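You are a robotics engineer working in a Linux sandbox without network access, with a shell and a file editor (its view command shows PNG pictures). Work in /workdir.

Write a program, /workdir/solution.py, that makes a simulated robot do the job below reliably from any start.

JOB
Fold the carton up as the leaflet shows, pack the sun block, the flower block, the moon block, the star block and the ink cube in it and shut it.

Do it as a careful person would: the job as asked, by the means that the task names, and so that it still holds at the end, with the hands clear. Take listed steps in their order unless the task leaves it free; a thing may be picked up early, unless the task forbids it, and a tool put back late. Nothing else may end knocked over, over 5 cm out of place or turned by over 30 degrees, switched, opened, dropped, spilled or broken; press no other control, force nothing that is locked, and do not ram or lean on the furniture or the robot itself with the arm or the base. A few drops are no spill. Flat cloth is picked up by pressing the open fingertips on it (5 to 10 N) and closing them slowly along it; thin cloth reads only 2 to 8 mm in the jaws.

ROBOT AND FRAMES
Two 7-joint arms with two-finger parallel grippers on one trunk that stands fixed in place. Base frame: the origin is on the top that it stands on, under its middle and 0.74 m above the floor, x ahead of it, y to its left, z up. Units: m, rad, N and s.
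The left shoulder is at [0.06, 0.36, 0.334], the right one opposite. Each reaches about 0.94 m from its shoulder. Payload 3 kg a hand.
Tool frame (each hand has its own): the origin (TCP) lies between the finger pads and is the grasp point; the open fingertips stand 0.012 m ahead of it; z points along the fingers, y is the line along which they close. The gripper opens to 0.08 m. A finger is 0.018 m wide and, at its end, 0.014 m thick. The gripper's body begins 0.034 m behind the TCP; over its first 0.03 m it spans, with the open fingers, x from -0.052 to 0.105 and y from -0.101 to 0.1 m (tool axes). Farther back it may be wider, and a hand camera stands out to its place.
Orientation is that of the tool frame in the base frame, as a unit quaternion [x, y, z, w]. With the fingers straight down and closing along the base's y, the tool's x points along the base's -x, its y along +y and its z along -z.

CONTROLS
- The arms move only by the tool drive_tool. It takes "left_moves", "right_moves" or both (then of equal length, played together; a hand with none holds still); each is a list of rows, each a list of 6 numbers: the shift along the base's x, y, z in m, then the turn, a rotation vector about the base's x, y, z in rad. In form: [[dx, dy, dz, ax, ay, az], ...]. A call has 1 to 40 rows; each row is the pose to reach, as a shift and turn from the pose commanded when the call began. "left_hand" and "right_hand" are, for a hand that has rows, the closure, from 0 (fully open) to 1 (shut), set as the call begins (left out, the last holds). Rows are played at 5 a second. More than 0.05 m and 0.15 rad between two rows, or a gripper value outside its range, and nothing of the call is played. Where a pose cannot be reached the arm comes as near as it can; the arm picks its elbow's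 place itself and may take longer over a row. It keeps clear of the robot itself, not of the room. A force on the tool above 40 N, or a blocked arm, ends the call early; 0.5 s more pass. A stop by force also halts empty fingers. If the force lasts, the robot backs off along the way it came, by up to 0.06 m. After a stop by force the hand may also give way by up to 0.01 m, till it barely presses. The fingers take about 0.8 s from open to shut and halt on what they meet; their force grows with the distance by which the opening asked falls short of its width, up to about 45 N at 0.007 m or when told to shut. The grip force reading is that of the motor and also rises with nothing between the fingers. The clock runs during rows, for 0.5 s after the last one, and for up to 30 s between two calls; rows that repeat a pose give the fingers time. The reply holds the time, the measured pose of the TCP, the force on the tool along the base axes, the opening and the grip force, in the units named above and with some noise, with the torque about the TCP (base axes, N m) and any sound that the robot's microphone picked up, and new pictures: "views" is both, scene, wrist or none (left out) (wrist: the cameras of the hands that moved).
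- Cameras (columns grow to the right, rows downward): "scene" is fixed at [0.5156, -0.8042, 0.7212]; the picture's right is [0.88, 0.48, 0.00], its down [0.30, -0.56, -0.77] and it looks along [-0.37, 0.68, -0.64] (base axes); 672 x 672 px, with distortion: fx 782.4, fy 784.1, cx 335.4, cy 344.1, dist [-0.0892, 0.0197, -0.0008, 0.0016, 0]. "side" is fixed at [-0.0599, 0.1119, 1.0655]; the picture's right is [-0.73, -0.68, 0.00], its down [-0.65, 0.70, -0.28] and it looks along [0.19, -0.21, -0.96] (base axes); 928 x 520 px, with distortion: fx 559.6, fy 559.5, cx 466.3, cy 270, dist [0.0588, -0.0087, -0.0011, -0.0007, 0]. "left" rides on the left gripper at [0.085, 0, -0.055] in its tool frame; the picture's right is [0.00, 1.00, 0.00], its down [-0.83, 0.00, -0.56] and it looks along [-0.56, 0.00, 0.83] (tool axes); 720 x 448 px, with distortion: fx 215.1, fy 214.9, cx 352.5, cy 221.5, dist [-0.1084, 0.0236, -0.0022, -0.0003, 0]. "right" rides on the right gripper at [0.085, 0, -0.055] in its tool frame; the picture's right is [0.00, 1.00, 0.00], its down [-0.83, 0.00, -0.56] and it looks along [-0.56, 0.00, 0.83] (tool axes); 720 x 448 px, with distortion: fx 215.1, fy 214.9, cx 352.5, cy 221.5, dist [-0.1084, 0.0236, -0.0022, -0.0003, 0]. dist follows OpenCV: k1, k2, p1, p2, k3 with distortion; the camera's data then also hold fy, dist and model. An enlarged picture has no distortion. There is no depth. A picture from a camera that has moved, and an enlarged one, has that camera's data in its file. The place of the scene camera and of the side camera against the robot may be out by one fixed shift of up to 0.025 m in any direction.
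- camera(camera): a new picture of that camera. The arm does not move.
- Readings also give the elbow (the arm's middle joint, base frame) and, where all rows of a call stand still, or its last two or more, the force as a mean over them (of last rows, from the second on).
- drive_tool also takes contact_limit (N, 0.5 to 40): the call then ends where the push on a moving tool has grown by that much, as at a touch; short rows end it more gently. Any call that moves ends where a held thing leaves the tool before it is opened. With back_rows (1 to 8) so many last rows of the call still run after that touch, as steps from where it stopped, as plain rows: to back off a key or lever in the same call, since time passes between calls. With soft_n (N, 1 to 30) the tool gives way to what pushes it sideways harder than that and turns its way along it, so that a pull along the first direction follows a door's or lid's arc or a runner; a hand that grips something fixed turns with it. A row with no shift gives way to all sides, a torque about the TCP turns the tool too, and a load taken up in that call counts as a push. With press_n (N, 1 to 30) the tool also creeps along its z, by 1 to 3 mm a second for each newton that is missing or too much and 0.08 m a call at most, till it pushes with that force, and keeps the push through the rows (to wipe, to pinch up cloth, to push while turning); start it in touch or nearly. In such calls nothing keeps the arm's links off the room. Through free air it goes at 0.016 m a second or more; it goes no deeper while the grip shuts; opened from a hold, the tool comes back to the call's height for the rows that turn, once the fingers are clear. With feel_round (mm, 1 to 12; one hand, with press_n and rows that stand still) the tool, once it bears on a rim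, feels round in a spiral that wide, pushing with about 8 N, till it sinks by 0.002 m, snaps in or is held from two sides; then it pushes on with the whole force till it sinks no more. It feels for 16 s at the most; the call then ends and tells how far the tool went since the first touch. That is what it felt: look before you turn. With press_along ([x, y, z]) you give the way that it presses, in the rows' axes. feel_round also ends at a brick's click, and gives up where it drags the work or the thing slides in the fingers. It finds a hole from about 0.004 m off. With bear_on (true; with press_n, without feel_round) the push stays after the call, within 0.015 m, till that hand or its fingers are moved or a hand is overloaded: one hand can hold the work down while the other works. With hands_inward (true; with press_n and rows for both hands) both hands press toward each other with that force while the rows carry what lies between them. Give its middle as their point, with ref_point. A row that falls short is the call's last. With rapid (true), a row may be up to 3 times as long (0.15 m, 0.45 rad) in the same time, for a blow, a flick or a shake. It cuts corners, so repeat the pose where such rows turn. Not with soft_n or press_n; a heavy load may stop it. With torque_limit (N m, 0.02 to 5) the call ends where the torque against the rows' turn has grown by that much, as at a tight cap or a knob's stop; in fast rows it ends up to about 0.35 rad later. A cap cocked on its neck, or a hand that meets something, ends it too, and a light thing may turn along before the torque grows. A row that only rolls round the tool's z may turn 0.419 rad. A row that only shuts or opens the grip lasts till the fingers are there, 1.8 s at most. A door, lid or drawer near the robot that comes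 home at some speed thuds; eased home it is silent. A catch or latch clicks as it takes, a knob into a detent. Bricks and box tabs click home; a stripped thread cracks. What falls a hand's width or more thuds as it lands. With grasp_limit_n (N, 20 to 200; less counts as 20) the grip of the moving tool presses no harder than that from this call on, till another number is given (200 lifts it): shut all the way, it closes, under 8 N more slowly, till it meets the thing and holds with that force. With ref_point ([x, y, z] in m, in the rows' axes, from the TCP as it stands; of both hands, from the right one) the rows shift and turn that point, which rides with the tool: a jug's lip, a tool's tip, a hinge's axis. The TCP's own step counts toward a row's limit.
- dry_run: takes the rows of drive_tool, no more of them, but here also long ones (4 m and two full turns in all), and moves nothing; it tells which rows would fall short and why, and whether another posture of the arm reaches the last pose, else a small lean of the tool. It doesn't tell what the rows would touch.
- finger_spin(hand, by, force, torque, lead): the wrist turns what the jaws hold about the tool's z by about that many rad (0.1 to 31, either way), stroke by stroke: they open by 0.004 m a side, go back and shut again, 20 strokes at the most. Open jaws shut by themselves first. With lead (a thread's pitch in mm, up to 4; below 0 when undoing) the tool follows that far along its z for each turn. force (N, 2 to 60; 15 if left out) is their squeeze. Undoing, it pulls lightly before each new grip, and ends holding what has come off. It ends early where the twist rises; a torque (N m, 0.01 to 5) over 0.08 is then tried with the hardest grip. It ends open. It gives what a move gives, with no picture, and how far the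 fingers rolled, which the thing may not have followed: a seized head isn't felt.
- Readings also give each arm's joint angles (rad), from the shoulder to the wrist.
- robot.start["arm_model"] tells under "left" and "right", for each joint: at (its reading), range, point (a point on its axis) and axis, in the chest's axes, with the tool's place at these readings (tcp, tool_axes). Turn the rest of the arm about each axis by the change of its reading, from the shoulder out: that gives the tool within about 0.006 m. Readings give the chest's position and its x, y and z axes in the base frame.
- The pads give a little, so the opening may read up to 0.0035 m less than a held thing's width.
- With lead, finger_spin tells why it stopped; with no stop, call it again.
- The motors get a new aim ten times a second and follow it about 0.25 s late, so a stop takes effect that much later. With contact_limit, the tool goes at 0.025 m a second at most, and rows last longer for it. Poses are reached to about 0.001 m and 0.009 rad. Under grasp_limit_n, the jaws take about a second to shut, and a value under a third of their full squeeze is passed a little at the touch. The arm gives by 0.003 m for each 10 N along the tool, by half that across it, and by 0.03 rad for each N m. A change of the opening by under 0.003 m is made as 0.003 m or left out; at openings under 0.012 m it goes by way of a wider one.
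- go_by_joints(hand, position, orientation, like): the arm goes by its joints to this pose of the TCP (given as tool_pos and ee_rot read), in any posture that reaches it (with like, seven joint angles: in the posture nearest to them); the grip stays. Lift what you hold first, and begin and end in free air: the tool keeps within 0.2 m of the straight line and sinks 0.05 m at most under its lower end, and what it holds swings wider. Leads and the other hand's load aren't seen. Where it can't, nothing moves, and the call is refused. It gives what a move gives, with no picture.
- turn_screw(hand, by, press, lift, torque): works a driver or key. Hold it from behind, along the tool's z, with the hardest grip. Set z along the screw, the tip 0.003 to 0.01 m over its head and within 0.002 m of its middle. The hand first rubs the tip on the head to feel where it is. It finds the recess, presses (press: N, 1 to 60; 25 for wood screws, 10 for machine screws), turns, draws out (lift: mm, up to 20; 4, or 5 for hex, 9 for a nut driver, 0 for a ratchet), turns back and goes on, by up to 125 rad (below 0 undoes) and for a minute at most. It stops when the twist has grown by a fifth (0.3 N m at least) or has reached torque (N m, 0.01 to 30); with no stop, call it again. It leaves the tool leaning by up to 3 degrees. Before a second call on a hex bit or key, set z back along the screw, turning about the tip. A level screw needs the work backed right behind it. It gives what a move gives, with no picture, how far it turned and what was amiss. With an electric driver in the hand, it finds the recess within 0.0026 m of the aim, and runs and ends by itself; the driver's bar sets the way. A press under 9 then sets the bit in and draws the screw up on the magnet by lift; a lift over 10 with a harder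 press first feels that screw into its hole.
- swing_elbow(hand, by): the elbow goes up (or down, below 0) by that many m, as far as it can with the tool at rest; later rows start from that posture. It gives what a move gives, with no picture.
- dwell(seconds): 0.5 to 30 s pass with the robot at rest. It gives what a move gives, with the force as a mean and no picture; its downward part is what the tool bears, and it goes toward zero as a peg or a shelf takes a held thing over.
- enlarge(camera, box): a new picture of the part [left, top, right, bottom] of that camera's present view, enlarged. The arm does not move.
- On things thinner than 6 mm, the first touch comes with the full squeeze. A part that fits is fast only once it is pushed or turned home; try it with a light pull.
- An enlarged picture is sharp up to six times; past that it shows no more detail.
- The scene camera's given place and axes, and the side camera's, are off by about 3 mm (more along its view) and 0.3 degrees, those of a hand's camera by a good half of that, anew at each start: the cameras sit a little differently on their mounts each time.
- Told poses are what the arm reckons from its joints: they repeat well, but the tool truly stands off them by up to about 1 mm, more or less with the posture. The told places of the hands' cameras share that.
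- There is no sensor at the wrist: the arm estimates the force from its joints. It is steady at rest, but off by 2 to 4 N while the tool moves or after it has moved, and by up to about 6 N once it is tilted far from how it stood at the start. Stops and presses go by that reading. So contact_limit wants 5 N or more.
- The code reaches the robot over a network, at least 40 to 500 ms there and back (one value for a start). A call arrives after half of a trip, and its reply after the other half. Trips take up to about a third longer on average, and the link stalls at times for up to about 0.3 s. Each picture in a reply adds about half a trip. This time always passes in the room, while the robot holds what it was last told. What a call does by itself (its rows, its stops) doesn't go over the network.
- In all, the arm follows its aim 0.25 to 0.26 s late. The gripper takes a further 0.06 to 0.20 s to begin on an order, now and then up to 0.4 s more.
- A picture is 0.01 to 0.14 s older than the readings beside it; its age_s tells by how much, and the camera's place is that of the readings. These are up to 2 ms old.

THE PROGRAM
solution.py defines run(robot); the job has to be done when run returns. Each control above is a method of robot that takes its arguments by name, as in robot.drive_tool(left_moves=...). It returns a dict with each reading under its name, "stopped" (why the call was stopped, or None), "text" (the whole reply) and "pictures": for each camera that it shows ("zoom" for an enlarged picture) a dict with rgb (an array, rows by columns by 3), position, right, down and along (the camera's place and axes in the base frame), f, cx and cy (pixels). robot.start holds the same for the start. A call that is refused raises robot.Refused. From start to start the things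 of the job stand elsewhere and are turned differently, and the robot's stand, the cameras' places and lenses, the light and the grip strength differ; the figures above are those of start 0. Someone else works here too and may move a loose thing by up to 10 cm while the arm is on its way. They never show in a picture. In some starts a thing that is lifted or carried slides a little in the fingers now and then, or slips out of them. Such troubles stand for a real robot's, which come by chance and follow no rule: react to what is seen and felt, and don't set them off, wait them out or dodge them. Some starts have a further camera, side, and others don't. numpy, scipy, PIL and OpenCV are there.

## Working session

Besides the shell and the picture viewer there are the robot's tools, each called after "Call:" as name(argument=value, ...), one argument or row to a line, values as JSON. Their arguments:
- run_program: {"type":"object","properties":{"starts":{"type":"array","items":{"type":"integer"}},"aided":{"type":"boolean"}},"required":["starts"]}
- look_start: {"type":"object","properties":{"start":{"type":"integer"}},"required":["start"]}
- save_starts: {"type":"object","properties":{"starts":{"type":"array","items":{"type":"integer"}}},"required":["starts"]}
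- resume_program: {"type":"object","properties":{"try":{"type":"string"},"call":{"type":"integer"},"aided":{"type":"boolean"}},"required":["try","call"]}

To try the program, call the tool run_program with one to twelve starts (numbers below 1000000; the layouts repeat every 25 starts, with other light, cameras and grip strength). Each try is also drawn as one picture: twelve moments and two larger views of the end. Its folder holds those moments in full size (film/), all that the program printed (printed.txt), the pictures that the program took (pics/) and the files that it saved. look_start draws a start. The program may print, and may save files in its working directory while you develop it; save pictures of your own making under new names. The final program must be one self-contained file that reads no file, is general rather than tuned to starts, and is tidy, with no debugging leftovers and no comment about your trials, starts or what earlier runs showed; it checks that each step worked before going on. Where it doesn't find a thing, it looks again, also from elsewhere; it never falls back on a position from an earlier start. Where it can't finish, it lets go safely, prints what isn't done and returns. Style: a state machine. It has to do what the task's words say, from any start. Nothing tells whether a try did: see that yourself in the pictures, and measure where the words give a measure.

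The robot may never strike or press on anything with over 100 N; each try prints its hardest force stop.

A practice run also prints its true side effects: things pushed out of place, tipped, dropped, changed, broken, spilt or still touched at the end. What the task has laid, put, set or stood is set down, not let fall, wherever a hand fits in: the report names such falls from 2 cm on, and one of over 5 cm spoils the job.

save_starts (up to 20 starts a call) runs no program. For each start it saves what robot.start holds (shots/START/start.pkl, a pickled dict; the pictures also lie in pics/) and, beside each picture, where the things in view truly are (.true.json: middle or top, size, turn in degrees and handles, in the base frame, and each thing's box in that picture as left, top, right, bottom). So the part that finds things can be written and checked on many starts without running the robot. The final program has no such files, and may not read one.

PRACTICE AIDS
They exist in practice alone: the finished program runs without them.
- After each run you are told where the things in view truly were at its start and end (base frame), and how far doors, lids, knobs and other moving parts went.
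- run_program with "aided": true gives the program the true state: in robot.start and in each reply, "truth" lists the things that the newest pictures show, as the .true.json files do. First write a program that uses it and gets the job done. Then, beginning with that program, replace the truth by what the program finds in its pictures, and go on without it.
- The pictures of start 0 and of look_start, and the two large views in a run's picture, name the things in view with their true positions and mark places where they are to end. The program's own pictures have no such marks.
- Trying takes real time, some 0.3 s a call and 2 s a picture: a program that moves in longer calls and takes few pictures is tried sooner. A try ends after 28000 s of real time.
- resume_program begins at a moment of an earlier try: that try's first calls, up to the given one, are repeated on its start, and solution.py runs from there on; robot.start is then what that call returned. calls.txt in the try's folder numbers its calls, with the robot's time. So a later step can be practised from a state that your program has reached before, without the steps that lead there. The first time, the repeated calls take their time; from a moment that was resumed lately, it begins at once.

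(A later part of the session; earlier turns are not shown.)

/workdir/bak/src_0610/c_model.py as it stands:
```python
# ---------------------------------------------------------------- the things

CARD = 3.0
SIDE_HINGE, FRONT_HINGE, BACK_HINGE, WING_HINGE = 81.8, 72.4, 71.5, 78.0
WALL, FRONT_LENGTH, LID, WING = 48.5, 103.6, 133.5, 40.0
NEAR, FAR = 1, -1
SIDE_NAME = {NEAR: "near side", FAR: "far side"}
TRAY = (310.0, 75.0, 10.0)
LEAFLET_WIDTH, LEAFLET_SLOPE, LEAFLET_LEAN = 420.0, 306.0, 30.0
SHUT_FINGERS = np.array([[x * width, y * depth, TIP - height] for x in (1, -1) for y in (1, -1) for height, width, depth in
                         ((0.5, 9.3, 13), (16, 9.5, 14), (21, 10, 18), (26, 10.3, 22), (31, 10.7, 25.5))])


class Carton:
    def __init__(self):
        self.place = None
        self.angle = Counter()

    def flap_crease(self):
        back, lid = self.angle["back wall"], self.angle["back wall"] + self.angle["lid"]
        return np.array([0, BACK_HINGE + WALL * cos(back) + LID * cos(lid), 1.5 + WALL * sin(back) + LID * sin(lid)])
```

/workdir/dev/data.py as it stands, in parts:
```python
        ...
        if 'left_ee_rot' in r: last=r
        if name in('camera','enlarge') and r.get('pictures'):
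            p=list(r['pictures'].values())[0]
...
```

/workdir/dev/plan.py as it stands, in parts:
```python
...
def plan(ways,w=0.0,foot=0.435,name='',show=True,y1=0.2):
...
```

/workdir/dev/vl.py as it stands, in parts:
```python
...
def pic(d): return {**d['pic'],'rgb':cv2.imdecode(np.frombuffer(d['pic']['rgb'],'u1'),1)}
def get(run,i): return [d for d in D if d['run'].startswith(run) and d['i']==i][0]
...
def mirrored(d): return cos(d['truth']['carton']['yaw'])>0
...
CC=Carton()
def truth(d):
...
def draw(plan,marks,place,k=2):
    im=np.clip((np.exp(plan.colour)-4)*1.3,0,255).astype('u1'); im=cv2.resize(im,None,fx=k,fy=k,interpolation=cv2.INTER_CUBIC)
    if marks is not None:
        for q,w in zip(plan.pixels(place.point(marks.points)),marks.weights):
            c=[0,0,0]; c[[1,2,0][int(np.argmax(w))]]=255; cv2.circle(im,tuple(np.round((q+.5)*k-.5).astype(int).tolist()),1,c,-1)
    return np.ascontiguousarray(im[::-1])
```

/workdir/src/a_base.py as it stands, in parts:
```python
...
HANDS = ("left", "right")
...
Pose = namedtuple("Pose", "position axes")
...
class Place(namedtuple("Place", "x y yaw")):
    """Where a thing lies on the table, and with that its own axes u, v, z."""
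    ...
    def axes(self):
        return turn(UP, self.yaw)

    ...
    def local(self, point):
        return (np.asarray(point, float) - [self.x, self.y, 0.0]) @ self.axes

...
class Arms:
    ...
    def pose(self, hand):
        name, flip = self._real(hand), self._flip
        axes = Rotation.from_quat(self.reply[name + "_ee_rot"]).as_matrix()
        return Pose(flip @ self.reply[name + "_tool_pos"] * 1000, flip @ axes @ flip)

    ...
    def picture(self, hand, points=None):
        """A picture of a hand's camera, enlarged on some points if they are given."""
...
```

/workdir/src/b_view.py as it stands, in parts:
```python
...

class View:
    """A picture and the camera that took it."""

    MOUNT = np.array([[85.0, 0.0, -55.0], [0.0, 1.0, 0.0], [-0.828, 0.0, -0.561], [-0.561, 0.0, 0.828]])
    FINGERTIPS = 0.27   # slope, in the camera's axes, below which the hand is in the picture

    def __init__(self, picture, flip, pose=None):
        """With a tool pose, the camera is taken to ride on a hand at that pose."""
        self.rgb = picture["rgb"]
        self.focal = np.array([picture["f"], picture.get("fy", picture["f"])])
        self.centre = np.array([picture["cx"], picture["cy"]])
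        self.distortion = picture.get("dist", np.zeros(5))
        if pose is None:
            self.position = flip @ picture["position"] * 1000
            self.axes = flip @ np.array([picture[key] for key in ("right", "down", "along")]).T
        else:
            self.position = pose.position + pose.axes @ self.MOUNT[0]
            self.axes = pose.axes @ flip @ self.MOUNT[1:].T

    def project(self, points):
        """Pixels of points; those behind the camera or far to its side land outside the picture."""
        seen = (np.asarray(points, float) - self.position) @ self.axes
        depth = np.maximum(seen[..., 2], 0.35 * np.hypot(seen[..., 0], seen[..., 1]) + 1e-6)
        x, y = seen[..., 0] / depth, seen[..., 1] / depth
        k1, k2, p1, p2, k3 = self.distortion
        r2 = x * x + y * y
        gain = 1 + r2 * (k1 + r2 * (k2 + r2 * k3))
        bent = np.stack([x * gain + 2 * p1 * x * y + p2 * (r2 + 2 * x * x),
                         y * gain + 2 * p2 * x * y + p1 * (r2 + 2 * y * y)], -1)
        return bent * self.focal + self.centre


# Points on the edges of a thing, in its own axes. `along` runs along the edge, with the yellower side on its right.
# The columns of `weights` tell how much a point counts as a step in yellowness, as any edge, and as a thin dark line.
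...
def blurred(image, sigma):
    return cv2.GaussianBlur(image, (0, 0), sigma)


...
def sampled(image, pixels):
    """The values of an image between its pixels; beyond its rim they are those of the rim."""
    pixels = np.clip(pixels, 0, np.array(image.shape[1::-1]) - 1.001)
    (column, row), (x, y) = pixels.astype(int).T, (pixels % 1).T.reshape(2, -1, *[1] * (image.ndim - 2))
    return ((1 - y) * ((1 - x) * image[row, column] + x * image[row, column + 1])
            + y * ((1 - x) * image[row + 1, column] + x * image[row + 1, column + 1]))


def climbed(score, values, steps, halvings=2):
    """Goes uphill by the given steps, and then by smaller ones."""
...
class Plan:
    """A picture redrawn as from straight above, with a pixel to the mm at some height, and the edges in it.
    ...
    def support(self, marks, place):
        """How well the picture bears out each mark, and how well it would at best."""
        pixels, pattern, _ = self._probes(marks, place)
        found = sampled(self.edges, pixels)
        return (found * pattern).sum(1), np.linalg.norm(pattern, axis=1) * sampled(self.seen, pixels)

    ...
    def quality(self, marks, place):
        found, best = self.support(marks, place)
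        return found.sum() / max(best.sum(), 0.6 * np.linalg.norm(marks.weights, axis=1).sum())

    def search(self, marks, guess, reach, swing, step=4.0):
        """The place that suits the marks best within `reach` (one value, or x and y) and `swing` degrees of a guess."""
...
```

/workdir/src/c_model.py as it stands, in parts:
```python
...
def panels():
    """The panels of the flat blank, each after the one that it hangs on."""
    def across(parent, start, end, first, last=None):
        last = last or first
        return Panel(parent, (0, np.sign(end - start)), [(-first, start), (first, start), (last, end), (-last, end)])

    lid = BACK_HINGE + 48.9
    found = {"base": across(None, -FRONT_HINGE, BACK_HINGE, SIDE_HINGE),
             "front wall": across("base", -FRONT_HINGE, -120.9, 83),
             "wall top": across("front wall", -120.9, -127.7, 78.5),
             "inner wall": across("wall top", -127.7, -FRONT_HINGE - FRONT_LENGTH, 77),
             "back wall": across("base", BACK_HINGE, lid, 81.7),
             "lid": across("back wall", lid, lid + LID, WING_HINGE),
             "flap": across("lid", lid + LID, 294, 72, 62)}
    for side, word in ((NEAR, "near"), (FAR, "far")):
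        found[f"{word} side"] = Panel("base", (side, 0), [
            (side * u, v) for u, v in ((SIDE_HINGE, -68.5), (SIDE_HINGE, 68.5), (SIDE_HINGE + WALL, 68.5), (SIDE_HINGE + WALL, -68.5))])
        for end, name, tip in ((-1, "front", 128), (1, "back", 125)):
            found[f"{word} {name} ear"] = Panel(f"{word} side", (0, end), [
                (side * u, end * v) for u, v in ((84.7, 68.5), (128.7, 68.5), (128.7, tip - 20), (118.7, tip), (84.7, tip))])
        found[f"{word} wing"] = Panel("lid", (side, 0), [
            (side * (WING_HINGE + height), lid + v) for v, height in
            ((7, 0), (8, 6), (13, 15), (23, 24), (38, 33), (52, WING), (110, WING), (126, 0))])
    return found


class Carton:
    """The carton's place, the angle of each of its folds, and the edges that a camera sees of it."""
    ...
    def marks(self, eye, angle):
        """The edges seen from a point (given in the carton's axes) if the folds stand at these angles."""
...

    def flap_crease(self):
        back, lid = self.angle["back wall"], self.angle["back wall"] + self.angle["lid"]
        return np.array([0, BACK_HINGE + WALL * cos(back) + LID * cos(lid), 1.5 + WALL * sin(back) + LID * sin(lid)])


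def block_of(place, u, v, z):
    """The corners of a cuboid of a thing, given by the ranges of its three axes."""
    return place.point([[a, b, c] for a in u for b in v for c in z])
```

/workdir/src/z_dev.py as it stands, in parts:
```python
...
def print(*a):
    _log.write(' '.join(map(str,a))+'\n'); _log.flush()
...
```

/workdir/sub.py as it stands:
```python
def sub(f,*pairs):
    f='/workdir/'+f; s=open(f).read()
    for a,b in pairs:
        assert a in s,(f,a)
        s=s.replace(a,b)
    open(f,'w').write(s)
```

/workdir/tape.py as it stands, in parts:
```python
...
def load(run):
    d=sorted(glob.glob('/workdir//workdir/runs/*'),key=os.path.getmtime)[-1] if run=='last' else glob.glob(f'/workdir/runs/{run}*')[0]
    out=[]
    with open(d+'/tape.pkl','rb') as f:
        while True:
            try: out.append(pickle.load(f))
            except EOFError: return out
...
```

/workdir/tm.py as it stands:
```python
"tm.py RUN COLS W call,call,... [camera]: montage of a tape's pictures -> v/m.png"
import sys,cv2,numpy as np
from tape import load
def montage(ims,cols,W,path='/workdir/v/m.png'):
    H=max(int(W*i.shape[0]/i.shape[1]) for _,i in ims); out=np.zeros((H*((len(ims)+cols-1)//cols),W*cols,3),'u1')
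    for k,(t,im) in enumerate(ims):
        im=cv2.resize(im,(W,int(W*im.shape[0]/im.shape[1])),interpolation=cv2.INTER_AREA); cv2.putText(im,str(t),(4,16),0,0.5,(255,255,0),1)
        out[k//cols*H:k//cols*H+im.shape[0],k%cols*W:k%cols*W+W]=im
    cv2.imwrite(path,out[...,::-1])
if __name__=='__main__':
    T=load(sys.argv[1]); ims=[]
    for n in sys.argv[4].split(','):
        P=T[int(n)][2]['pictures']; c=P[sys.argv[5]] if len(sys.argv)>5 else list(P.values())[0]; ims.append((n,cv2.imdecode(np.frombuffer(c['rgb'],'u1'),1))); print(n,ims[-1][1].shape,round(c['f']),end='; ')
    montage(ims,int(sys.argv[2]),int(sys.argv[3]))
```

View /workdir/v/m.png

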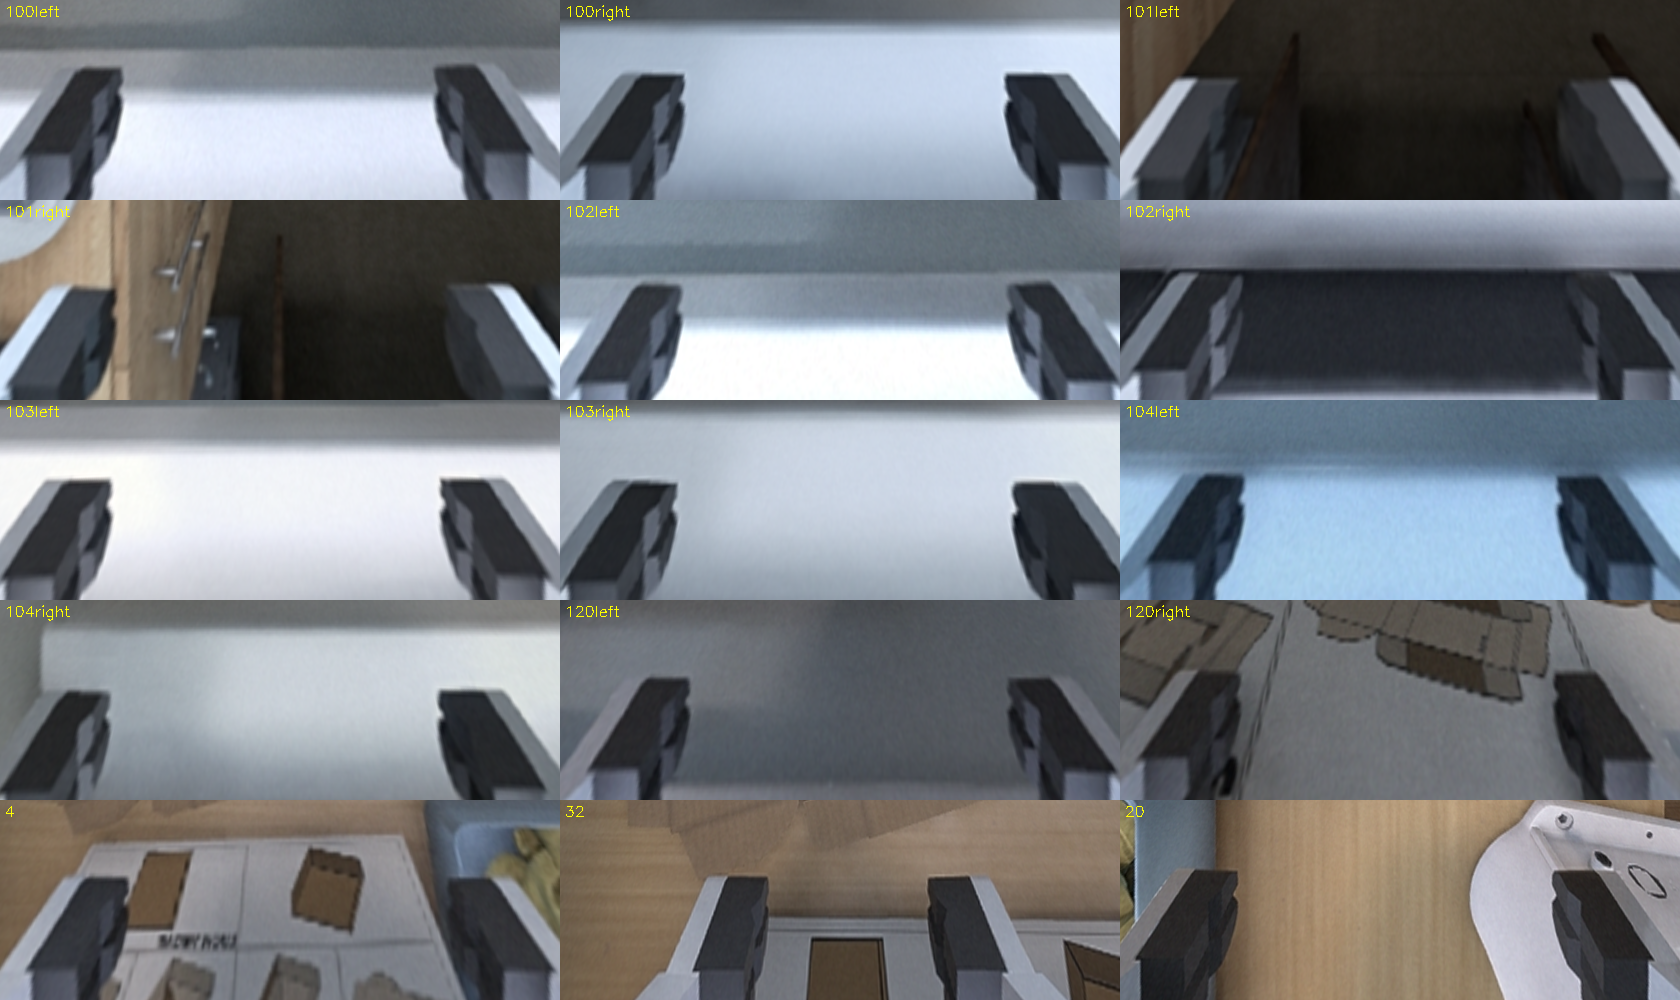

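```bash
cd /workdir; cat > dev/t3.py <<'E'
import sys,time,glob; sys.path.insert(0,'/workdir/dev')
from vl import *
np.set_printoptions(precision=2)
for run in ('076_start120','071_start104'):
  for d in [d for d in D if d['run']==run][:8]:
    r,h=d['reply'],d['hand']; R=Rotation.from_quat(r[h+'_ee_rot']).as_matrix(); t=np.array(r[h+'_tool_pos'])*1000
    v=View(pic(d),np.eye(3)); 
    print(run,d['i'],h,(v.position-t)@R,np.degrees(Rotation.from_matrix(R.T@v.axes@View.MOUNT[1:]).as_rotvec()),r[h+'_ee_rot'],r[h+'_opening'])
E
python3 dev/t3.py
```

```text
076_start120 4 left [ 84.93   0.49 -55.14] [ 0.04 -0.06  0.07] [-0.001, 0.985, 0.001, -0.174] 0.0801
076_start120 7 left [ 85.    0.5 -54.5] [ 0.   -0.14  0.  ] [0.0, 1.0, 0.0, 0.0] 0.0801
076_start120 17 left [ 84.92   0.44 -55.06] [ 0.03 -0.14  0.04] [0.001, 1.0, 0.001, -0.002] 0.0399
076_start120 20 right [ 85.    -0.82 -55.4 ] [-0.05 -0.1  -0.02] [0.708, -0.706, 0.001, -0.001] 0.0801
076_start120 29 right [ 84.93  -1.09 -55.02] [-0.01 -0.04 -0.03] [0.708, -0.706, 0.001, -0.002] 0.0183
076_start120 32 left [ 85.45   0.34 -54.97] [ 0.13 -0.16  0.03] [0.0, 0.985, 0.001, -0.173] 0.0399
076_start120 42 left [ 84.66   0.55 -54.79] [ 0.   -0.19  0.04] [0.001, 0.985, 0.0, -0.175] 0.0399
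076_start120 52 left [ 85.12   0.15 -54.67] [ 0.03 -0.19 -0.  ] [0.001, 0.985, 0.0, -0.173] 0.0399
071_start104 4 left [ 84.78  -0.04 -54.9 ] [ 0.12 -0.13 -0.08] [0.001, 0.985, 0.003, -0.173] 0.0799
071_start104 7 left [ 84.5   -0.39 -54.8 ] [ 0.01 -0.21 -0.06] [0.0, 1.0, 0.001, 0.0] 0.0799
071_start104 17 left [ 84.3   -0.25 -54.9 ] [-0.01 -0.16 -0.07] [0.001, 1.0, 0.002, 0.0] 0.04
071_start104 27 left [ 84.4   -0.31 -54.9 ] [ 0.02 -0.14  0.01] [-0.001, 1.0, 0.002, 0.0] 0.04
071_start104 30 right [ 86.22   0.1  -55.42] [ 0.09 -0.09 -0.02] [-0.707, 0.708, 0.0, 0.001] 0.0799
071_start104 39 right [ 86.15  -0.24 -54.74] [ 0.1  -0.2  -0.08] [-0.706, 0.708, 0.001, 0.001] 0.0184
071_start104 42 left [ 84.17   0.08 -55.1 ] [ 0.09 -0.22 -0.06] [0.0, 0.985, 0.002, -0.174] 0.04
071_start104 51 left [ 84.4   -0.54 -54.72] [-0.02 -0.03 -0.09] [0.0, 0.985, -0.001, -0.173] 0.0799
```

```bash
cd /workdir; cat > dev/t4.py <<'E'
import sys,time,glob; sys.path.insert(0,'/workdir/dev')
from vl import *
def sideplan(p,r,hand,k=12):
    R=Rotation.from_quat(r[hand+'_ee_rot']).as_matrix(); t=np.array(r[hand+'_tool_pos'])*1000
    v=View(p,np.eye(3)); o=r[hand+'_opening']*500
    out=[]
    for s in (-1,1):
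        y,z=np.meshgrid(s*(o+np.arange(-10,30,1/k)),np.arange(20,-25,-1/k))
        pts=np.dstack([np.full_like(y,9.3),y,z])@R.T+t
        out.append(cv2.remap(v.rgb,v.project(pts).astype('f4'),None,cv2.INTER_CUBIC))
    return out
ims=[];acc=[]
for f in sorted(glob.glob('/workdir/shots/*/start.pkl')):
    r=pickle.load(open(f,'rb'))
    for h in HANDS: acc+=sideplan(r['pictures'][h],r,h)
mean=np.mean(acc,0).astype('u1')
d=get('076_start120',32)
for t,im in [('mean',mean),('a',acc[0]),('z',sideplan(pic(d),d['reply'],'left')[0]),('z',sideplan(pic(d),d['reply'],'left')[1])]:
    im=im.copy()
    for y in range(-10,30,5): cv2.line(im,((y+10)*12,0),((y+10)*12,8),(255,0,0)); cv2.putText(im,str(y),((y+10)*12,30),0,.4,(255,0,0))
    for z in range(-25,20,5): cv2.line(im,(0,(20-z)*12),(8,(20-z)*12),(255,0,0)); cv2.putText(im,str(z),(10,(20-z)*12),0,.4,(255,0,0))
    ims.append((t,im))
montage(ims,4,480)
E
python3 dev/t4.py && echo DONE
```

```text
DONE
```

View /workdir/v/m.png

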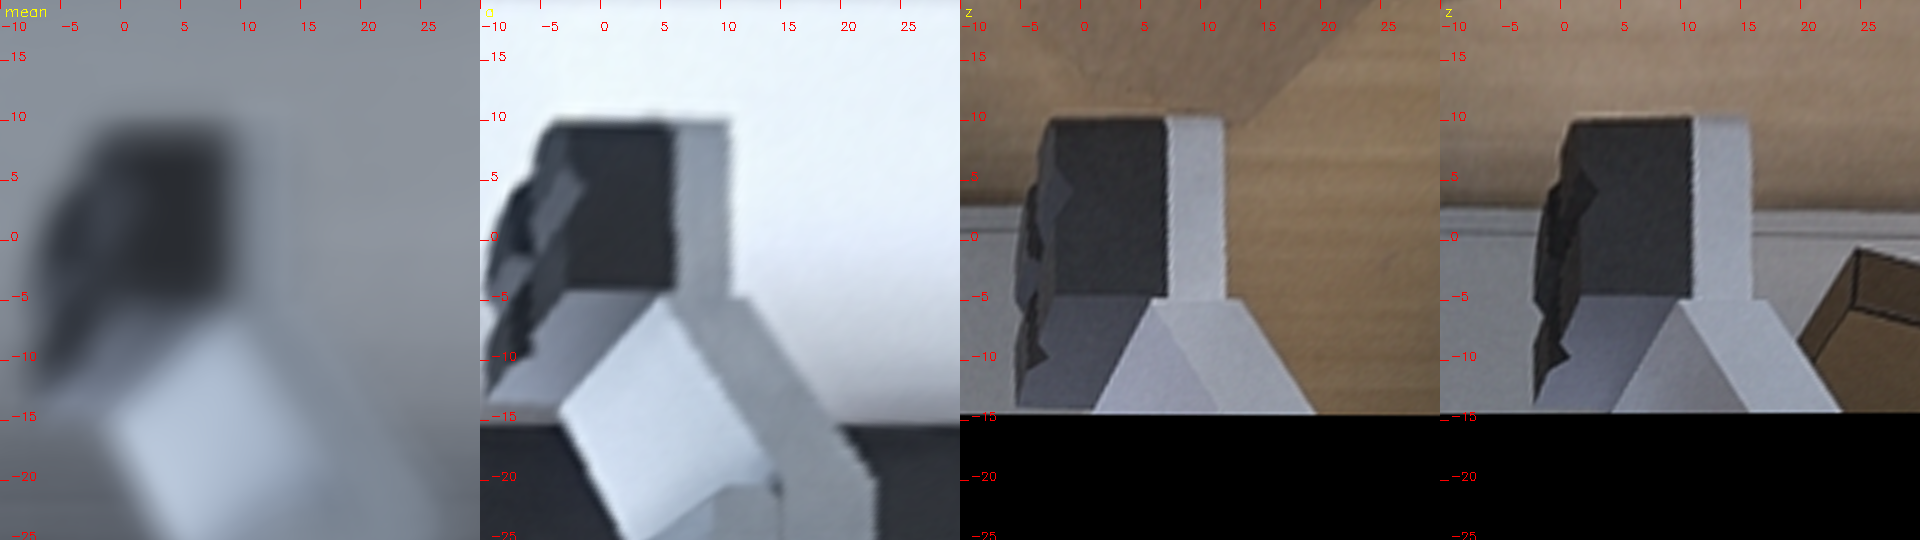

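```bash
cd /workdir; python3 - <<'E'
from sub import sub
s=open('src/b_view.py').read()
i=s.index('class View:'); j=s.index('    def project')
s=s[:i]+'''class View:
    """A picture and the camera that took it."""

    FINGERTIPS = 0.27   # slope, in the camera's axes, below which the hand is in the picture

    def __init__(self, picture, flip=np.eye(3), shift=np.zeros(3)):
        self.rgb = picture["rgb"]
        self.focal = np.array([picture["f"], picture.get("fy", picture["f"])])
        self.centre = np.array([picture["cx"], picture["cy"]])
        self.distortion = picture.get("dist", np.zeros(5))
        self.axes = flip @ np.array([picture[key] for key in ("right", "down", "along")]).T
        self.position = flip @ picture["position"] * 1000 + self.axes @ shift

'''+s[j:]
s=s.replace('''# Points on the edges of a thing''','''def mount_error(view, pose, opening):
    """How far a hand's camera sits from its told place, in its own axes, judged by the dark finger pads in its picture."""
    width, tip, heel = 9.2, 9.6, -5.0
    rim = np.array([(width, z, 1, 0) for z in np.linspace(heel + 1, tip - 1, 10)]
                   + [(y, z, 0, np.sign(z)) for y in np.linspace(2, width - 1, 6) for z in (tip, heel)])
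    inside, outside = (np.array([[9.3, side * (opening / 2 + y), z] for side in (1, -1) for y, z in rim[:, :2] + by * rim[:, 2:]])
                       @ pose.axes.T + pose.position for by in (-0.6, 0.6))
    light = blurred(np.log(view.rgb.mean(2) + 4), 0.7)

    def contrast(shift):
        dark, bright = (sampled(light, view.project(points - view.axes @ shift)) for points in (inside, outside))
        return np.clip(bright - dark, -0.1, 0.8).sum()

    tries = np.mgrid[-5:6, -5:6, -6:7:2].reshape(3, -1).T
    return climbed(contrast, max(tries, key=contrast), np.diag([0.5, 0.5, 1.0]), 3)


# Points on the edges of a thing''')
open('src/b_view.py','w').write(s)
E
cat >> dev/vl.py <<'E'
def startshift(r):
    out={}
    for h in HANDS:
        p=r['pictures'][h]
        if isinstance(p['rgb'],bytes): p={**p,'rgb':cv2.imdecode(np.frombuffer(p['rgb'],'u1'),1)}
        out[h]=mount_error(View(p),Pose(np.array(r[h+'_tool_pos'])*1000,Rotation.from_quat(r[h+'_ee_rot']).as_matrix()),80.)
    return out
SH={}
def shift(d):
    if d['run'] not in SH: SH[d['run']]=startshift(pickle.load(open(f"/workdir/runs/{d['run']}/tape.pkl",'rb'))[2])
    return SH[d['run']][d['hand']]
def view(d,cal=True): return View(pic(d),np.diag([1.,-1. if mirrored(d) else 1.,1.]),shift(d)*cal)
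E
cat > dev/t5.py <<'E'
import sys,time,glob; sys.path.insert(0,'/workdir/dev')
from vl import *
np.set_printoptions(precision=2)
S=[]
for f in sorted(glob.glob('/workdir/shots/*/start.pkl')): S+=startshift(pickle.load(open(f,'rb'))).values()
S=np.array(S); print(S.mean(0),S.std(0),S.min(0),S.max(0)); print(np.sort(np.abs(S),0)[-8:].T)
E={}
for d in D:
    if d['name']=='enlarge' and d['hand']=='left' and 'carton' in d['fresh']:
        p,A=truth(d)
        if max(A.values())>3: continue
        k=d['run'].split('_')[1]
        if len(E.get(k,[]))>=4: continue
        e=[]
        for cal in (0,1):
            v=view(d,cal); P=Plan(v,block_of(p,(-150,150),(-190,310),(0,50))); M=CC.marks(p.local(v.position),A); q=P.search(M,p,8,2,2); e+=[*(np.array(q)-p),P.quality(M,q)]
        E.setdefault(k,[]).append(e+list(shift(d)))
for k,e in E.items(): print(k,len(e),np.mean(e,0),np.std(e,0)[4:6])
m=np.array([np.mean(e,0) for e in E.values()]); print(m.mean(0),m.std(0))
E
python3 dev/t5.py
```

```text
[ 0.34 -0.3   0.05] [1.27 1.06 2.09] [-2.44 -3.31 -5.62] [4.31 2.38 5.  ]
[[2.44 2.44 2.62 2.75 2.94 3.19 3.38 4.31]
 [2.12 2.25 2.31 2.31 2.31 2.38 3.06 3.31]
 [4.12 4.25 4.75 4.75 4.88 5.   5.25 5.62]]
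start7 3 [-2.33  0.92  0.42  0.31 -1.33  1.42  0.42  0.31  0.38  0.69  0.75] [0.12 0.51]
start104 3 [ 1.25  0.42 -0.16  0.29  0.    0.08 -0.07  0.33  0.   -0.31 -3.12] [0.2  0.12]
start105 4 [-2.31 -1.69  0.2   0.29 -1.94 -1.    0.19  0.29  0.69  1.44 -2.25] [0.41 0.31]
start120 4 [ 0.44  3.5  -0.09  0.31 -0.31  1.38 -0.08  0.32 -2.06 -0.25 -1.25] [0.21 0.22]
start122 2 [ 2.   -4.38  0.43  0.3   0.12 -1.25  0.43  0.3   2.75 -2.12  0.62] [0.12 0.25]
start101 2 [ 5.   -0.75  1.05  0.03  4.12 -1.25  0.81  0.03 -0.56 -1.31  0.88] [0.38 0.25]
start124 2 [ 0.62  2.    0.14  0.05  0.5   1.88  0.09  0.05  0.44  0.44 -1.12] [0.   0.12]
start109 4 [-4.06  1.    0.04  0.25 -2.44  1.75  0.    0.25  0.56  1.19  1.5 ] [0.78 0.64]
start111 2 [-1.88 -1.5  -0.2   0.32 -1.38  0.   -0.25  0.32  1.    0.    1.38] [0.12 0.25]
start118 4 [ 2.06 -0.75 -0.28  0.31  1.44 -0.31 -0.29  0.31  0.38 -0.69 -0.12] [0.21 0.27]
start130 4 [ 1.69 -0.12  0.31  0.28  0.56  0.06  0.29  0.29  0.12 -1.12 -0.12] [0.21 0.32]
start132 3 [-4.5  -1.   -0.    0.26 -0.75  0.75 -0.06  0.33  0.75  2.25  4.88] [0.35 0.54]
start145 4 [-1.81 -1.   -0.33  0.31 -0.38 -0.5  -0.29  0.31  0.81  2.31 -1.88] [0.38 0.43]
start114 2 [ 0.12 -1.88  0.24  0.3  -0.38 -2.75  0.28  0.3  -1.06 -0.56  0.5 ] [0.12 0.  ]
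start123 3 [-1.83  0.92 -0.1   0.31 -1.    0.75 -0.13  0.31 -0.31  0.19  1.75] [0.2  0.35]
start134 2 [-1.5  -0.62 -0.05  0.27 -0.62  0.   -0.09  0.28  0.5   0.44  0.88] [0.38 0.  ]
start143 2 [-1.   -1.12 -0.38  0.29 -0.88 -1.25 -0.42  0.29 -0.19 -0.25  0.5 ] [0.38 0.25]
start155 4 [-3.06  2.62  0.09  0.29 -2.44  0.44  0.07  0.3  -2.44 -0.12  2.25] [0.41 0.11]
[-0.62 -0.19  0.07  0.26 -0.39  0.01  0.05  0.27  0.1   0.12  0.33] [2.38 1.79 0.33 0.08 1.48 1.19 0.3  0.08 1.13 1.13 1.8 ]
```

```bash
cd /workdir; python3 - <<'E'
from sub import sub
sub('src/b_view.py',('np.array([picture["cx"], picture["cy"]])','np.array([picture["cx"], picture["cy"]]) - 0.5'),("9.2, 9.6, -5.0","9.2, 8.9, -5.7"))
sub('src/c_model.py',("    def flap_crease(self):",'''    def find(self, plan, hinges=(), reach=110, swing=20):
        """Fits the place and the folds to a plan; the named folds may stand at any angle. Returns the fit's quality."""
        def marks(**changed):
            return self.marks(self.place.local(plan.eye), self.angle | changed)

        def score(name, angle):
            return plan.score(marks(**{name: angle}), self.place) - 0.02 * abs(angle - expected[name])

        expected = dict(self.angle)
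        self.place = plan.search(marks(), self.place, reach, swing)
        for spread in (30, 6):
            for name in self.HINGES:
                if name in hinges or expected[name] > 10:
                    step = 1.0 if name in ("back wall", "lid") else 2.5
                    wide = name in hinges and spread > 10
                    angles = np.arange(0, 125, step) if wide else self.angle[name] + np.arange(-spread, spread + 1, 2.5) * step / 2.5
                    best = max(angles, key=lambda angle: score(name, angle))
                    self.angle[name] = climbed(lambda values: score(name, values[0]), [best], np.array([[step / 2]]), 1)[0]
            self.place = plan.search(marks(), self.place, 4, 1, 2.0)
        return plan.quality(marks(), self.place)

    def flap_crease(self):'''))
E
cat > dev/t6.py <<'E'
import sys,time,glob; sys.path.insert(0,'/workdir/dev')
from vl import *
np.set_printoptions(precision=1)
def short(n): return ''.join(w[0] for w in n.split())
ims=[]
for run in sys.argv[1:]:
  prev=None
  for d in [d for d in D if d['run'].startswith(run) and d['name']=='enlarge']:
    p,A=truth(d); v=view(d)
    if d['hand']==('left' if mirrored(d) else 'right') and not(A['back wall']>15 and (v.focal[0]<420 and abs(v.axes[0,2])>.3 or 500<v.focal[0]<600)): continue
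    if max(A.values())<3: prev=A; continue
    H=[n for n in A if abs(A[n]-prev[n])>20]
    c=Carton(); c.place=Place(p.x+30,p.y-20,p.yaw+5); c.angle=dict(prev)
    X={'front wall':89,'wall top':86,'inner wall':94,'back wall':28 if A['lid']<45 else 89,'flap':68 if A['lid']<45 else 88,'lid':92}
    for n in H: c.angle[n]=X.get(n,80 if 'side' in n else 88)
    t=time.time(); P=Plan(v,block_of(p,(-170,170),(-190,310),(0,50))); q=c.find(P,H); t=time.time()-t
    print(d['run'][4:],d['i'],d['hand'][0],np.array(c.place)-p,f'q={q:.2f} t={t:.1f}',' '.join(f"{short(n)}{'*'*(n in H)}={A[n]:.0f}{c.angle[n]-A[n]:+.0f}" for n in A if abs(c.angle[n]-A[n])>2.5 or n in H))
    prev=A
E
python3 dev/t6.py 076_start120 071_start104 071_start122 067 076_start101 076_start124
```

```text
start120 114 l [-0.2  1.5 -0. ] q=0.33 t=0.9 ns*=80+0 fs*=81-0
start120 125 l [-0.5  1.5  0.2] q=0.32 t=0.7 
start120 148 l [-3.2  1.8  0.5] q=0.29 t=1.0 ns=73+5 nfe*=89+26 fs=74-5 ffe*=87+37
start120 159 l [-1.   1.8  0.1] q=0.32 t=1.0 nfe=89+24 ffe=87+24
start120 182 l [-1.   2.   0.4] q=0.33 t=1.2 nfe=89+3 nbe*=90-0 fs=77-25 ffe=87+19 fbe*=84+3
start120 219 l [-2.2  1.8  0.6] q=0.46 t=1.5 fw*=89+1 wt*=86-1 iw*=93+1 ns=89+14 nfe=90-18
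start120 230 l [-1.5  1.5  0.3] q=0.41 t=1.4 ffe=90-7
start120 262 l [0.5 1.5 0.6] q=0.41 t=1.7 nw*=88+11 ffe=90-8 fw*=94+4
start120 273 l [ 0.   1.  -0.2] q=0.41 t=1.5 wt=86+3 nw=88+13 fw=94+18
start120 287 r [ 0.5 -0.5 -0. ] q=0.39 t=1.9 bw*=30-1 ffe=90-3
start120 298 r [ 0.  -0.8  0.4] q=0.42 t=1.8 f*=68-4 nw=88+6 ffe=90-3
start120 300 r [ 0.5 -3.2  0.1] q=0.51 t=1.8 bw=31-15
start120 313 r [ 1.  -2.5  0.2] q=0.48 t=1.8 bw=31-11
start120 326 r [ 0.2 -2.5  0.2] q=0.49 t=1.8 bw=31-15
start120 339 r [ 0.  -2.8  0.1] q=0.50 t=2.0 bw=31-11
start120 352 r [ 0.2 -3.   0.2] q=0.51 t=2.0 bw=31-14
start120 365 r [-0.2 -2.2  0.2] q=0.50 t=2.0 bw=31-13
start120 390 l [ 0.2  0.5 -0.5] q=0.62 t=2.2 bw*=87+3 l*=91+2 f*=88-28 nfe=90+5 nw=88-22 ffe=90+5 fbe=89-5 fw=94-33
start120 400 l [-0.8  0.2  0.2] q=0.63 t=1.6 wt=86-5 iw=93+3 l=91+3 f=88-27 ns=89+3 nfe=90+6 nw=88-29 ffe=90+6 fw=94-23
start104 91 l [ 0.8 -0.5 -0.1] q=0.33 t=0.8 ns*=80+0 fs*=81+30
start104 102 l [0.2 0.  0.2] q=0.33 t=0.7 fs=81+29
start104 125 l [ 3.5 -0.8 -1. ] q=0.28 t=1.0 ns=71-4 nfe*=89+39 fs=74+5 ffe*=86-66
start104 136 l [ 0.  -0.2 -0. ] q=0.30 t=0.9 nfe=88+27 ffe=86+24
start104 159 l [ 0.5 -1.   0.1] q=0.33 t=1.2 nfe=88+21 nbe*=90+1 fs=77-30 ffe=86+18 fbe*=84-32
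start104 200 l [-1.  -0.5  0.1] q=0.46 t=1.5 fw*=89+0 wt*=85+0 iw*=94+1
start104 211 l [ 1.8 -1.  -0.3] q=0.40 t=1.3 nfe=90-4 fs=89+22
start104 243 l [ 1.2 -0.5 -0.4] q=0.40 t=1.6 nw*=88+11 fs=89+22 fw*=94+19
start104 254 l [ 0.8 -0.5  0.2] q=0.40 t=1.5 nw=88+12 fw=94+18
start104 268 r [4.8 0.  0.1] q=0.33 t=1.8 bw*=26-1 nfe=90-4 fs=90+7 fw=94+10
start104 279 r [ 1.  -1.   0.3] q=0.42 t=1.7 f*=69-5 fw=94+25
start104 281 r [ 0.2 -2.5  0.2] q=0.52 t=1.8 bw=28+12
start104 294 r [-0.5 -2.5  0.4] q=0.50 t=1.7 bw=28+12
start104 307 r [ 0.5 -2.2  0.3] q=0.51 t=1.8 bw=28+12
start104 320 r [ 0.2 -2.2  0.4] q=0.52 t=1.8 bw=28+12
start104 333 r [ 0.  -2.5  0.3] q=0.50 t=1.8 bw=28+12
start104 346 r [-0.5 -2.   0.4] q=0.53 t=1.8 bw=28+16 ffe=90-5 fw=94+7
start104 371 l [1.8 0.2 0.1] q=0.61 t=2.0 bw*=90-0 l*=91-0 f=89-27 nfe=90+7 nw=88-20 fs=89+3 ffe=90+8 fbe=90-5 fw=94-31
start104 381 l [ 0.2 -1.  -0.1] q=0.61 t=1.6 f=89-27 ns=89+3 nfe=90+5 nw=88-29 ffe=90+5 fw=94-25
start122 72 l [-0.2 -1.8  0.1] q=0.32 t=0.8 ns*=80+0 fs*=81+29
start122 83 l [ 0.  -1.5 -0. ] q=0.31 t=0.7 fs=81+29
start122 106 l [-0.5 -1.5  0.1] q=0.29 t=1.0 nfe*=89+32 fs=74+34 ffe*=88-67
start122 117 l [-0.5 -1.2  0.2] q=0.28 t=1.1 nfe=88+28 ffe=88+26
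start122 140 l [ 0.  -1.8  0.5] q=0.32 t=1.3 nfe=88+30 nbe*=90+2 ffe=88+28 fbe*=84+2
start122 178 l [-1.2 -1.2  0.7] q=0.44 t=1.7 fw*=89+0 wt*=87-1 iw*=92+2 ns=89+14 nfe=90-3 ffe=90-5
start122 189 l [-0.5 -2.2  0.2] q=0.37 t=1.3 fs=90+21 ffe=90-7
start122 221 l [ 0.5 -1.5 -0.1] q=0.38 t=1.9 nfe=90-5 nw*=87+14 fw*=94+20
start122 232 l [ 1.5 -2.  -0. ] q=0.37 t=1.7 nw=87+15 fw=94+18
start122 246 r [ 1.8 -0.2 -0.4] q=0.36 t=1.9 bw*=31-1 fs=90+26 fbe=85-6 fw=94+26
start122 257 r [2.  0.5 0.1] q=0.39 t=1.8 f*=68-4 fw=94+24
start122 259 r [-1.   0.2  0.2] q=0.50 t=1.7 bw=32+11 fw=94+20
start122 272 r [-1.   0.8 -0.2] q=0.49 t=1.7 bw=32+10
start122 285 r [-0.8  0.8  0.1] q=0.49 t=1.7 bw=32+11 fw=94+16
start122 298 r [-0.8  0.8  0.2] q=0.48 t=1.7 bw=32+9 nw=87-5
start122 311 r [-0.8  0.5  0. ] q=0.49 t=1.9 bw=32+10 fw=94-7
start122 324 r [-0.8  0.8  0. ] q=0.49 t=2.0 bw=31+12 nw=87-3 fw=94+16
start122 349 l [ 1.  -0.2 -0.1] q=0.62 t=2.2 wt=87-5 iw=92+3 bw*=89+1 l*=91+3 f*=89-32 nfe=90+6 nw=87-18 fs=90+3 ffe=90+6 fbe=90-5 fw=94-35
start122 359 l [ 0.  -1.8  0.1] q=0.62 t=1.8 wt=87-3 f=89-28 ns=89+3 nfe=90+6 nw=87-30 ffe=90+6 fw=94-24
start7 80 l [-1.8  1.5  0.4] q=0.30 t=1.0 ns*=79+1 fs*=80+29
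start7 91 l [-1.8  1.5  0.4] q=0.29 t=0.8 fs=80+30
start7 114 l [-2.2  1.2 -0.1] q=0.28 t=1.1 nfe*=89+34 fs=74+34 ffe*=86+20
start7 125 l [-1.   1.2  0.4] q=0.25 t=1.1 nfe=89+26 fs=81+15 ffe=86+21
start7 148 l [-1.5  1.   0.5] q=0.30 t=1.4 ns=80+20 nfe=89+20 nbe*=90-1 fs=77-28 ffe=86+19 fbe*=84-32
start7 191 l [-0.5  1.  -0. ] q=0.42 t=1.7 fw*=89+0 wt*=84+1 iw*=95-1 ffe=90-6
start7 202 l [-0.5  0.5 -0.2] q=0.36 t=1.5 fs=89+22
start7 234 l [-1.   1.5  0.7] q=0.36 t=1.7 nw*=88+12 fs=89+23 ffe=90-15 fbe=83-3 fw*=95+18
start7 245 l [-0.5  1.2  0.3] q=0.35 t=1.7 nw=88+13 ffe=90-3 fw=95+18
start7 259 r [1.8 0.  0. ] q=0.38 t=2.1 bw*=31+1 ns=89+4 fw=95+28
start7 270 r [0.  0.  0.4] q=0.41 t=2.1 f*=68-4 fw=95+23
start7 272 r [0.  1.8 0.5] q=0.51 t=2.1 bw=32+8
start7 285 r [-0.2  1.5  0.6] q=0.51 t=1.9 bw=32+8
start7 298 r [0.2 2.  0.6] q=0.50 t=1.9 bw=32+8
start7 311 r [-0.2  1.5  0.6] q=0.51 t=1.8 bw=32+8
start7 324 r [-0.5  1.5  0.4] q=0.51 t=1.9 bw=32+8
start7 337 r [0.2 1.2 0.5] q=0.51 t=1.9 bw=32+8
start7 362 l [-2.8  0.2 -0.2] q=0.58 t=2.1 wt=84-4 bw*=87+1 l*=93-1 f=87-29 ns=89+6 nfe=90+7 nw=88-23 ffe=90+8 fbe=89-5 fw=95-35
start7 372 l [-4.2 -0.2  0.3] q=0.58 t=1.6 iw=95-4 l=93-14 f=87+3 ns=89+5 nfe=90+6 ffe=90+14 fw=95-15
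start101 103 r [-0.8 -1.  -0.2] q=0.27 t=0.6 fs=12-12
start124 73 r [ 0.2 -1.2  0.1] q=0.26 t=0.6 fs=13-13
```

```bash
cd /workdir; cat > dev/t7.py <<'E'
import sys,time,glob; sys.path.insert(0,'/workdir/dev')
from vl import *
ims=[]
for run,i,name,wrong in (('071_start104',91,'far side',111),('071_start122',106,'near front ear',121)):
    d=get(run,i); p,A=truth(d); v=view(d); P=Plan(v,block_of(p,(-130,130),(-190,150),(0,50)))
    M=CC.marks(p.local(v.position),A); p=P.search(M,p,6,2,2)
    for a in (A[name],wrong):
        M=CC.marks(p.local(v.position),A|{name:a}); f,b=P.support(M,p); own=CC.owner[CC.shown]; k=np.abs(M.weights).argmax(1)
        print(name,a,P.score(M,p))
        for o in np.unique(own):
            n=list(CC.PANELS)[o]
            if n.split()[0]==name.split()[0] or n=='base': print('   ',n,[f'{f[(own==o)&(k==j)].sum():.1f}/{b[(own==o)&(k==j)].sum():.1f}' for j in range(3)])
    r=lambda x:np.ascontiguousarray(np.rot90(x))
    g=lambda x:r(cv2.resize(np.dstack([np.clip(x,0,255).astype('u1')]*3),None,fx=2,fy=2)[::-1])
    ims+=[(i,r(draw(P,M,p))),('dark',g(P.edges[...,4]*255+40)),('yx',g(128+127*P.edges[...,0]))]
montage(ims,3,620)
E
python3 dev/t7.py
```

```text
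far side 80.7 83.12872715032464
    base ['4.3/36.8', '6.8/13.6', '0.0/0.0']
    far side ['0.6/6.3', '1.5/6.8', '9.7/67.9']
    far front ear ['-7.7/23.6', '0.0/0.0', '5.7/24.0']
    far back ear ['-1.5/21.3', '0.0/0.0', '11.3/24.8']
    far wing ['6.8/18.0', '0.0/0.0', '0.0/0.0']
far side 111 90.9728468191692
    base ['4.2/36.0', '5.4/6.8', '0.0/0.0']
    far side ['0.0/0.0', '1.2/2.0', '14.6/68.1']
    far front ear ['-0.2/1.9', '0.0/0.0', '3.4/25.8']
    far back ear ['-0.2/1.5', '0.0/0.0', '2.9/26.5']
    far wing ['6.8/18.0', '0.0/0.0', '0.0/0.0']
near front ear 88.6 54.79471203538223
    base ['2.3/33.2', '6.3/13.6', '0.0/0.0']
    near side ['0.6/3.1', '4.3/8.1', '19.1/67.9']
    near front ear ['-14.9/18.2', '1.2/1.3', '7.5/30.3']
    near back ear ['3.0/20.1', '0.0/0.0', '14.7/26.1']
    near wing ['7.0/16.6', '0.0/0.0', '0.0/0.0']
near front ear 121 66.91462385775806
    base ['2.3/33.2', '6.3/13.6', '0.0/0.0']
    near side ['0.1/2.5', '4.3/8.1', '19.1/67.9']
    near front ear ['-0.0/5.2', '0.4/0.5', '4.8/29.5']
    near back ear ['3.0/20.1', '0.0/0.0', '14.7/26.1']
    near wing ['7.0/16.6', '0.0/0.0', '0.0/0.0']
```

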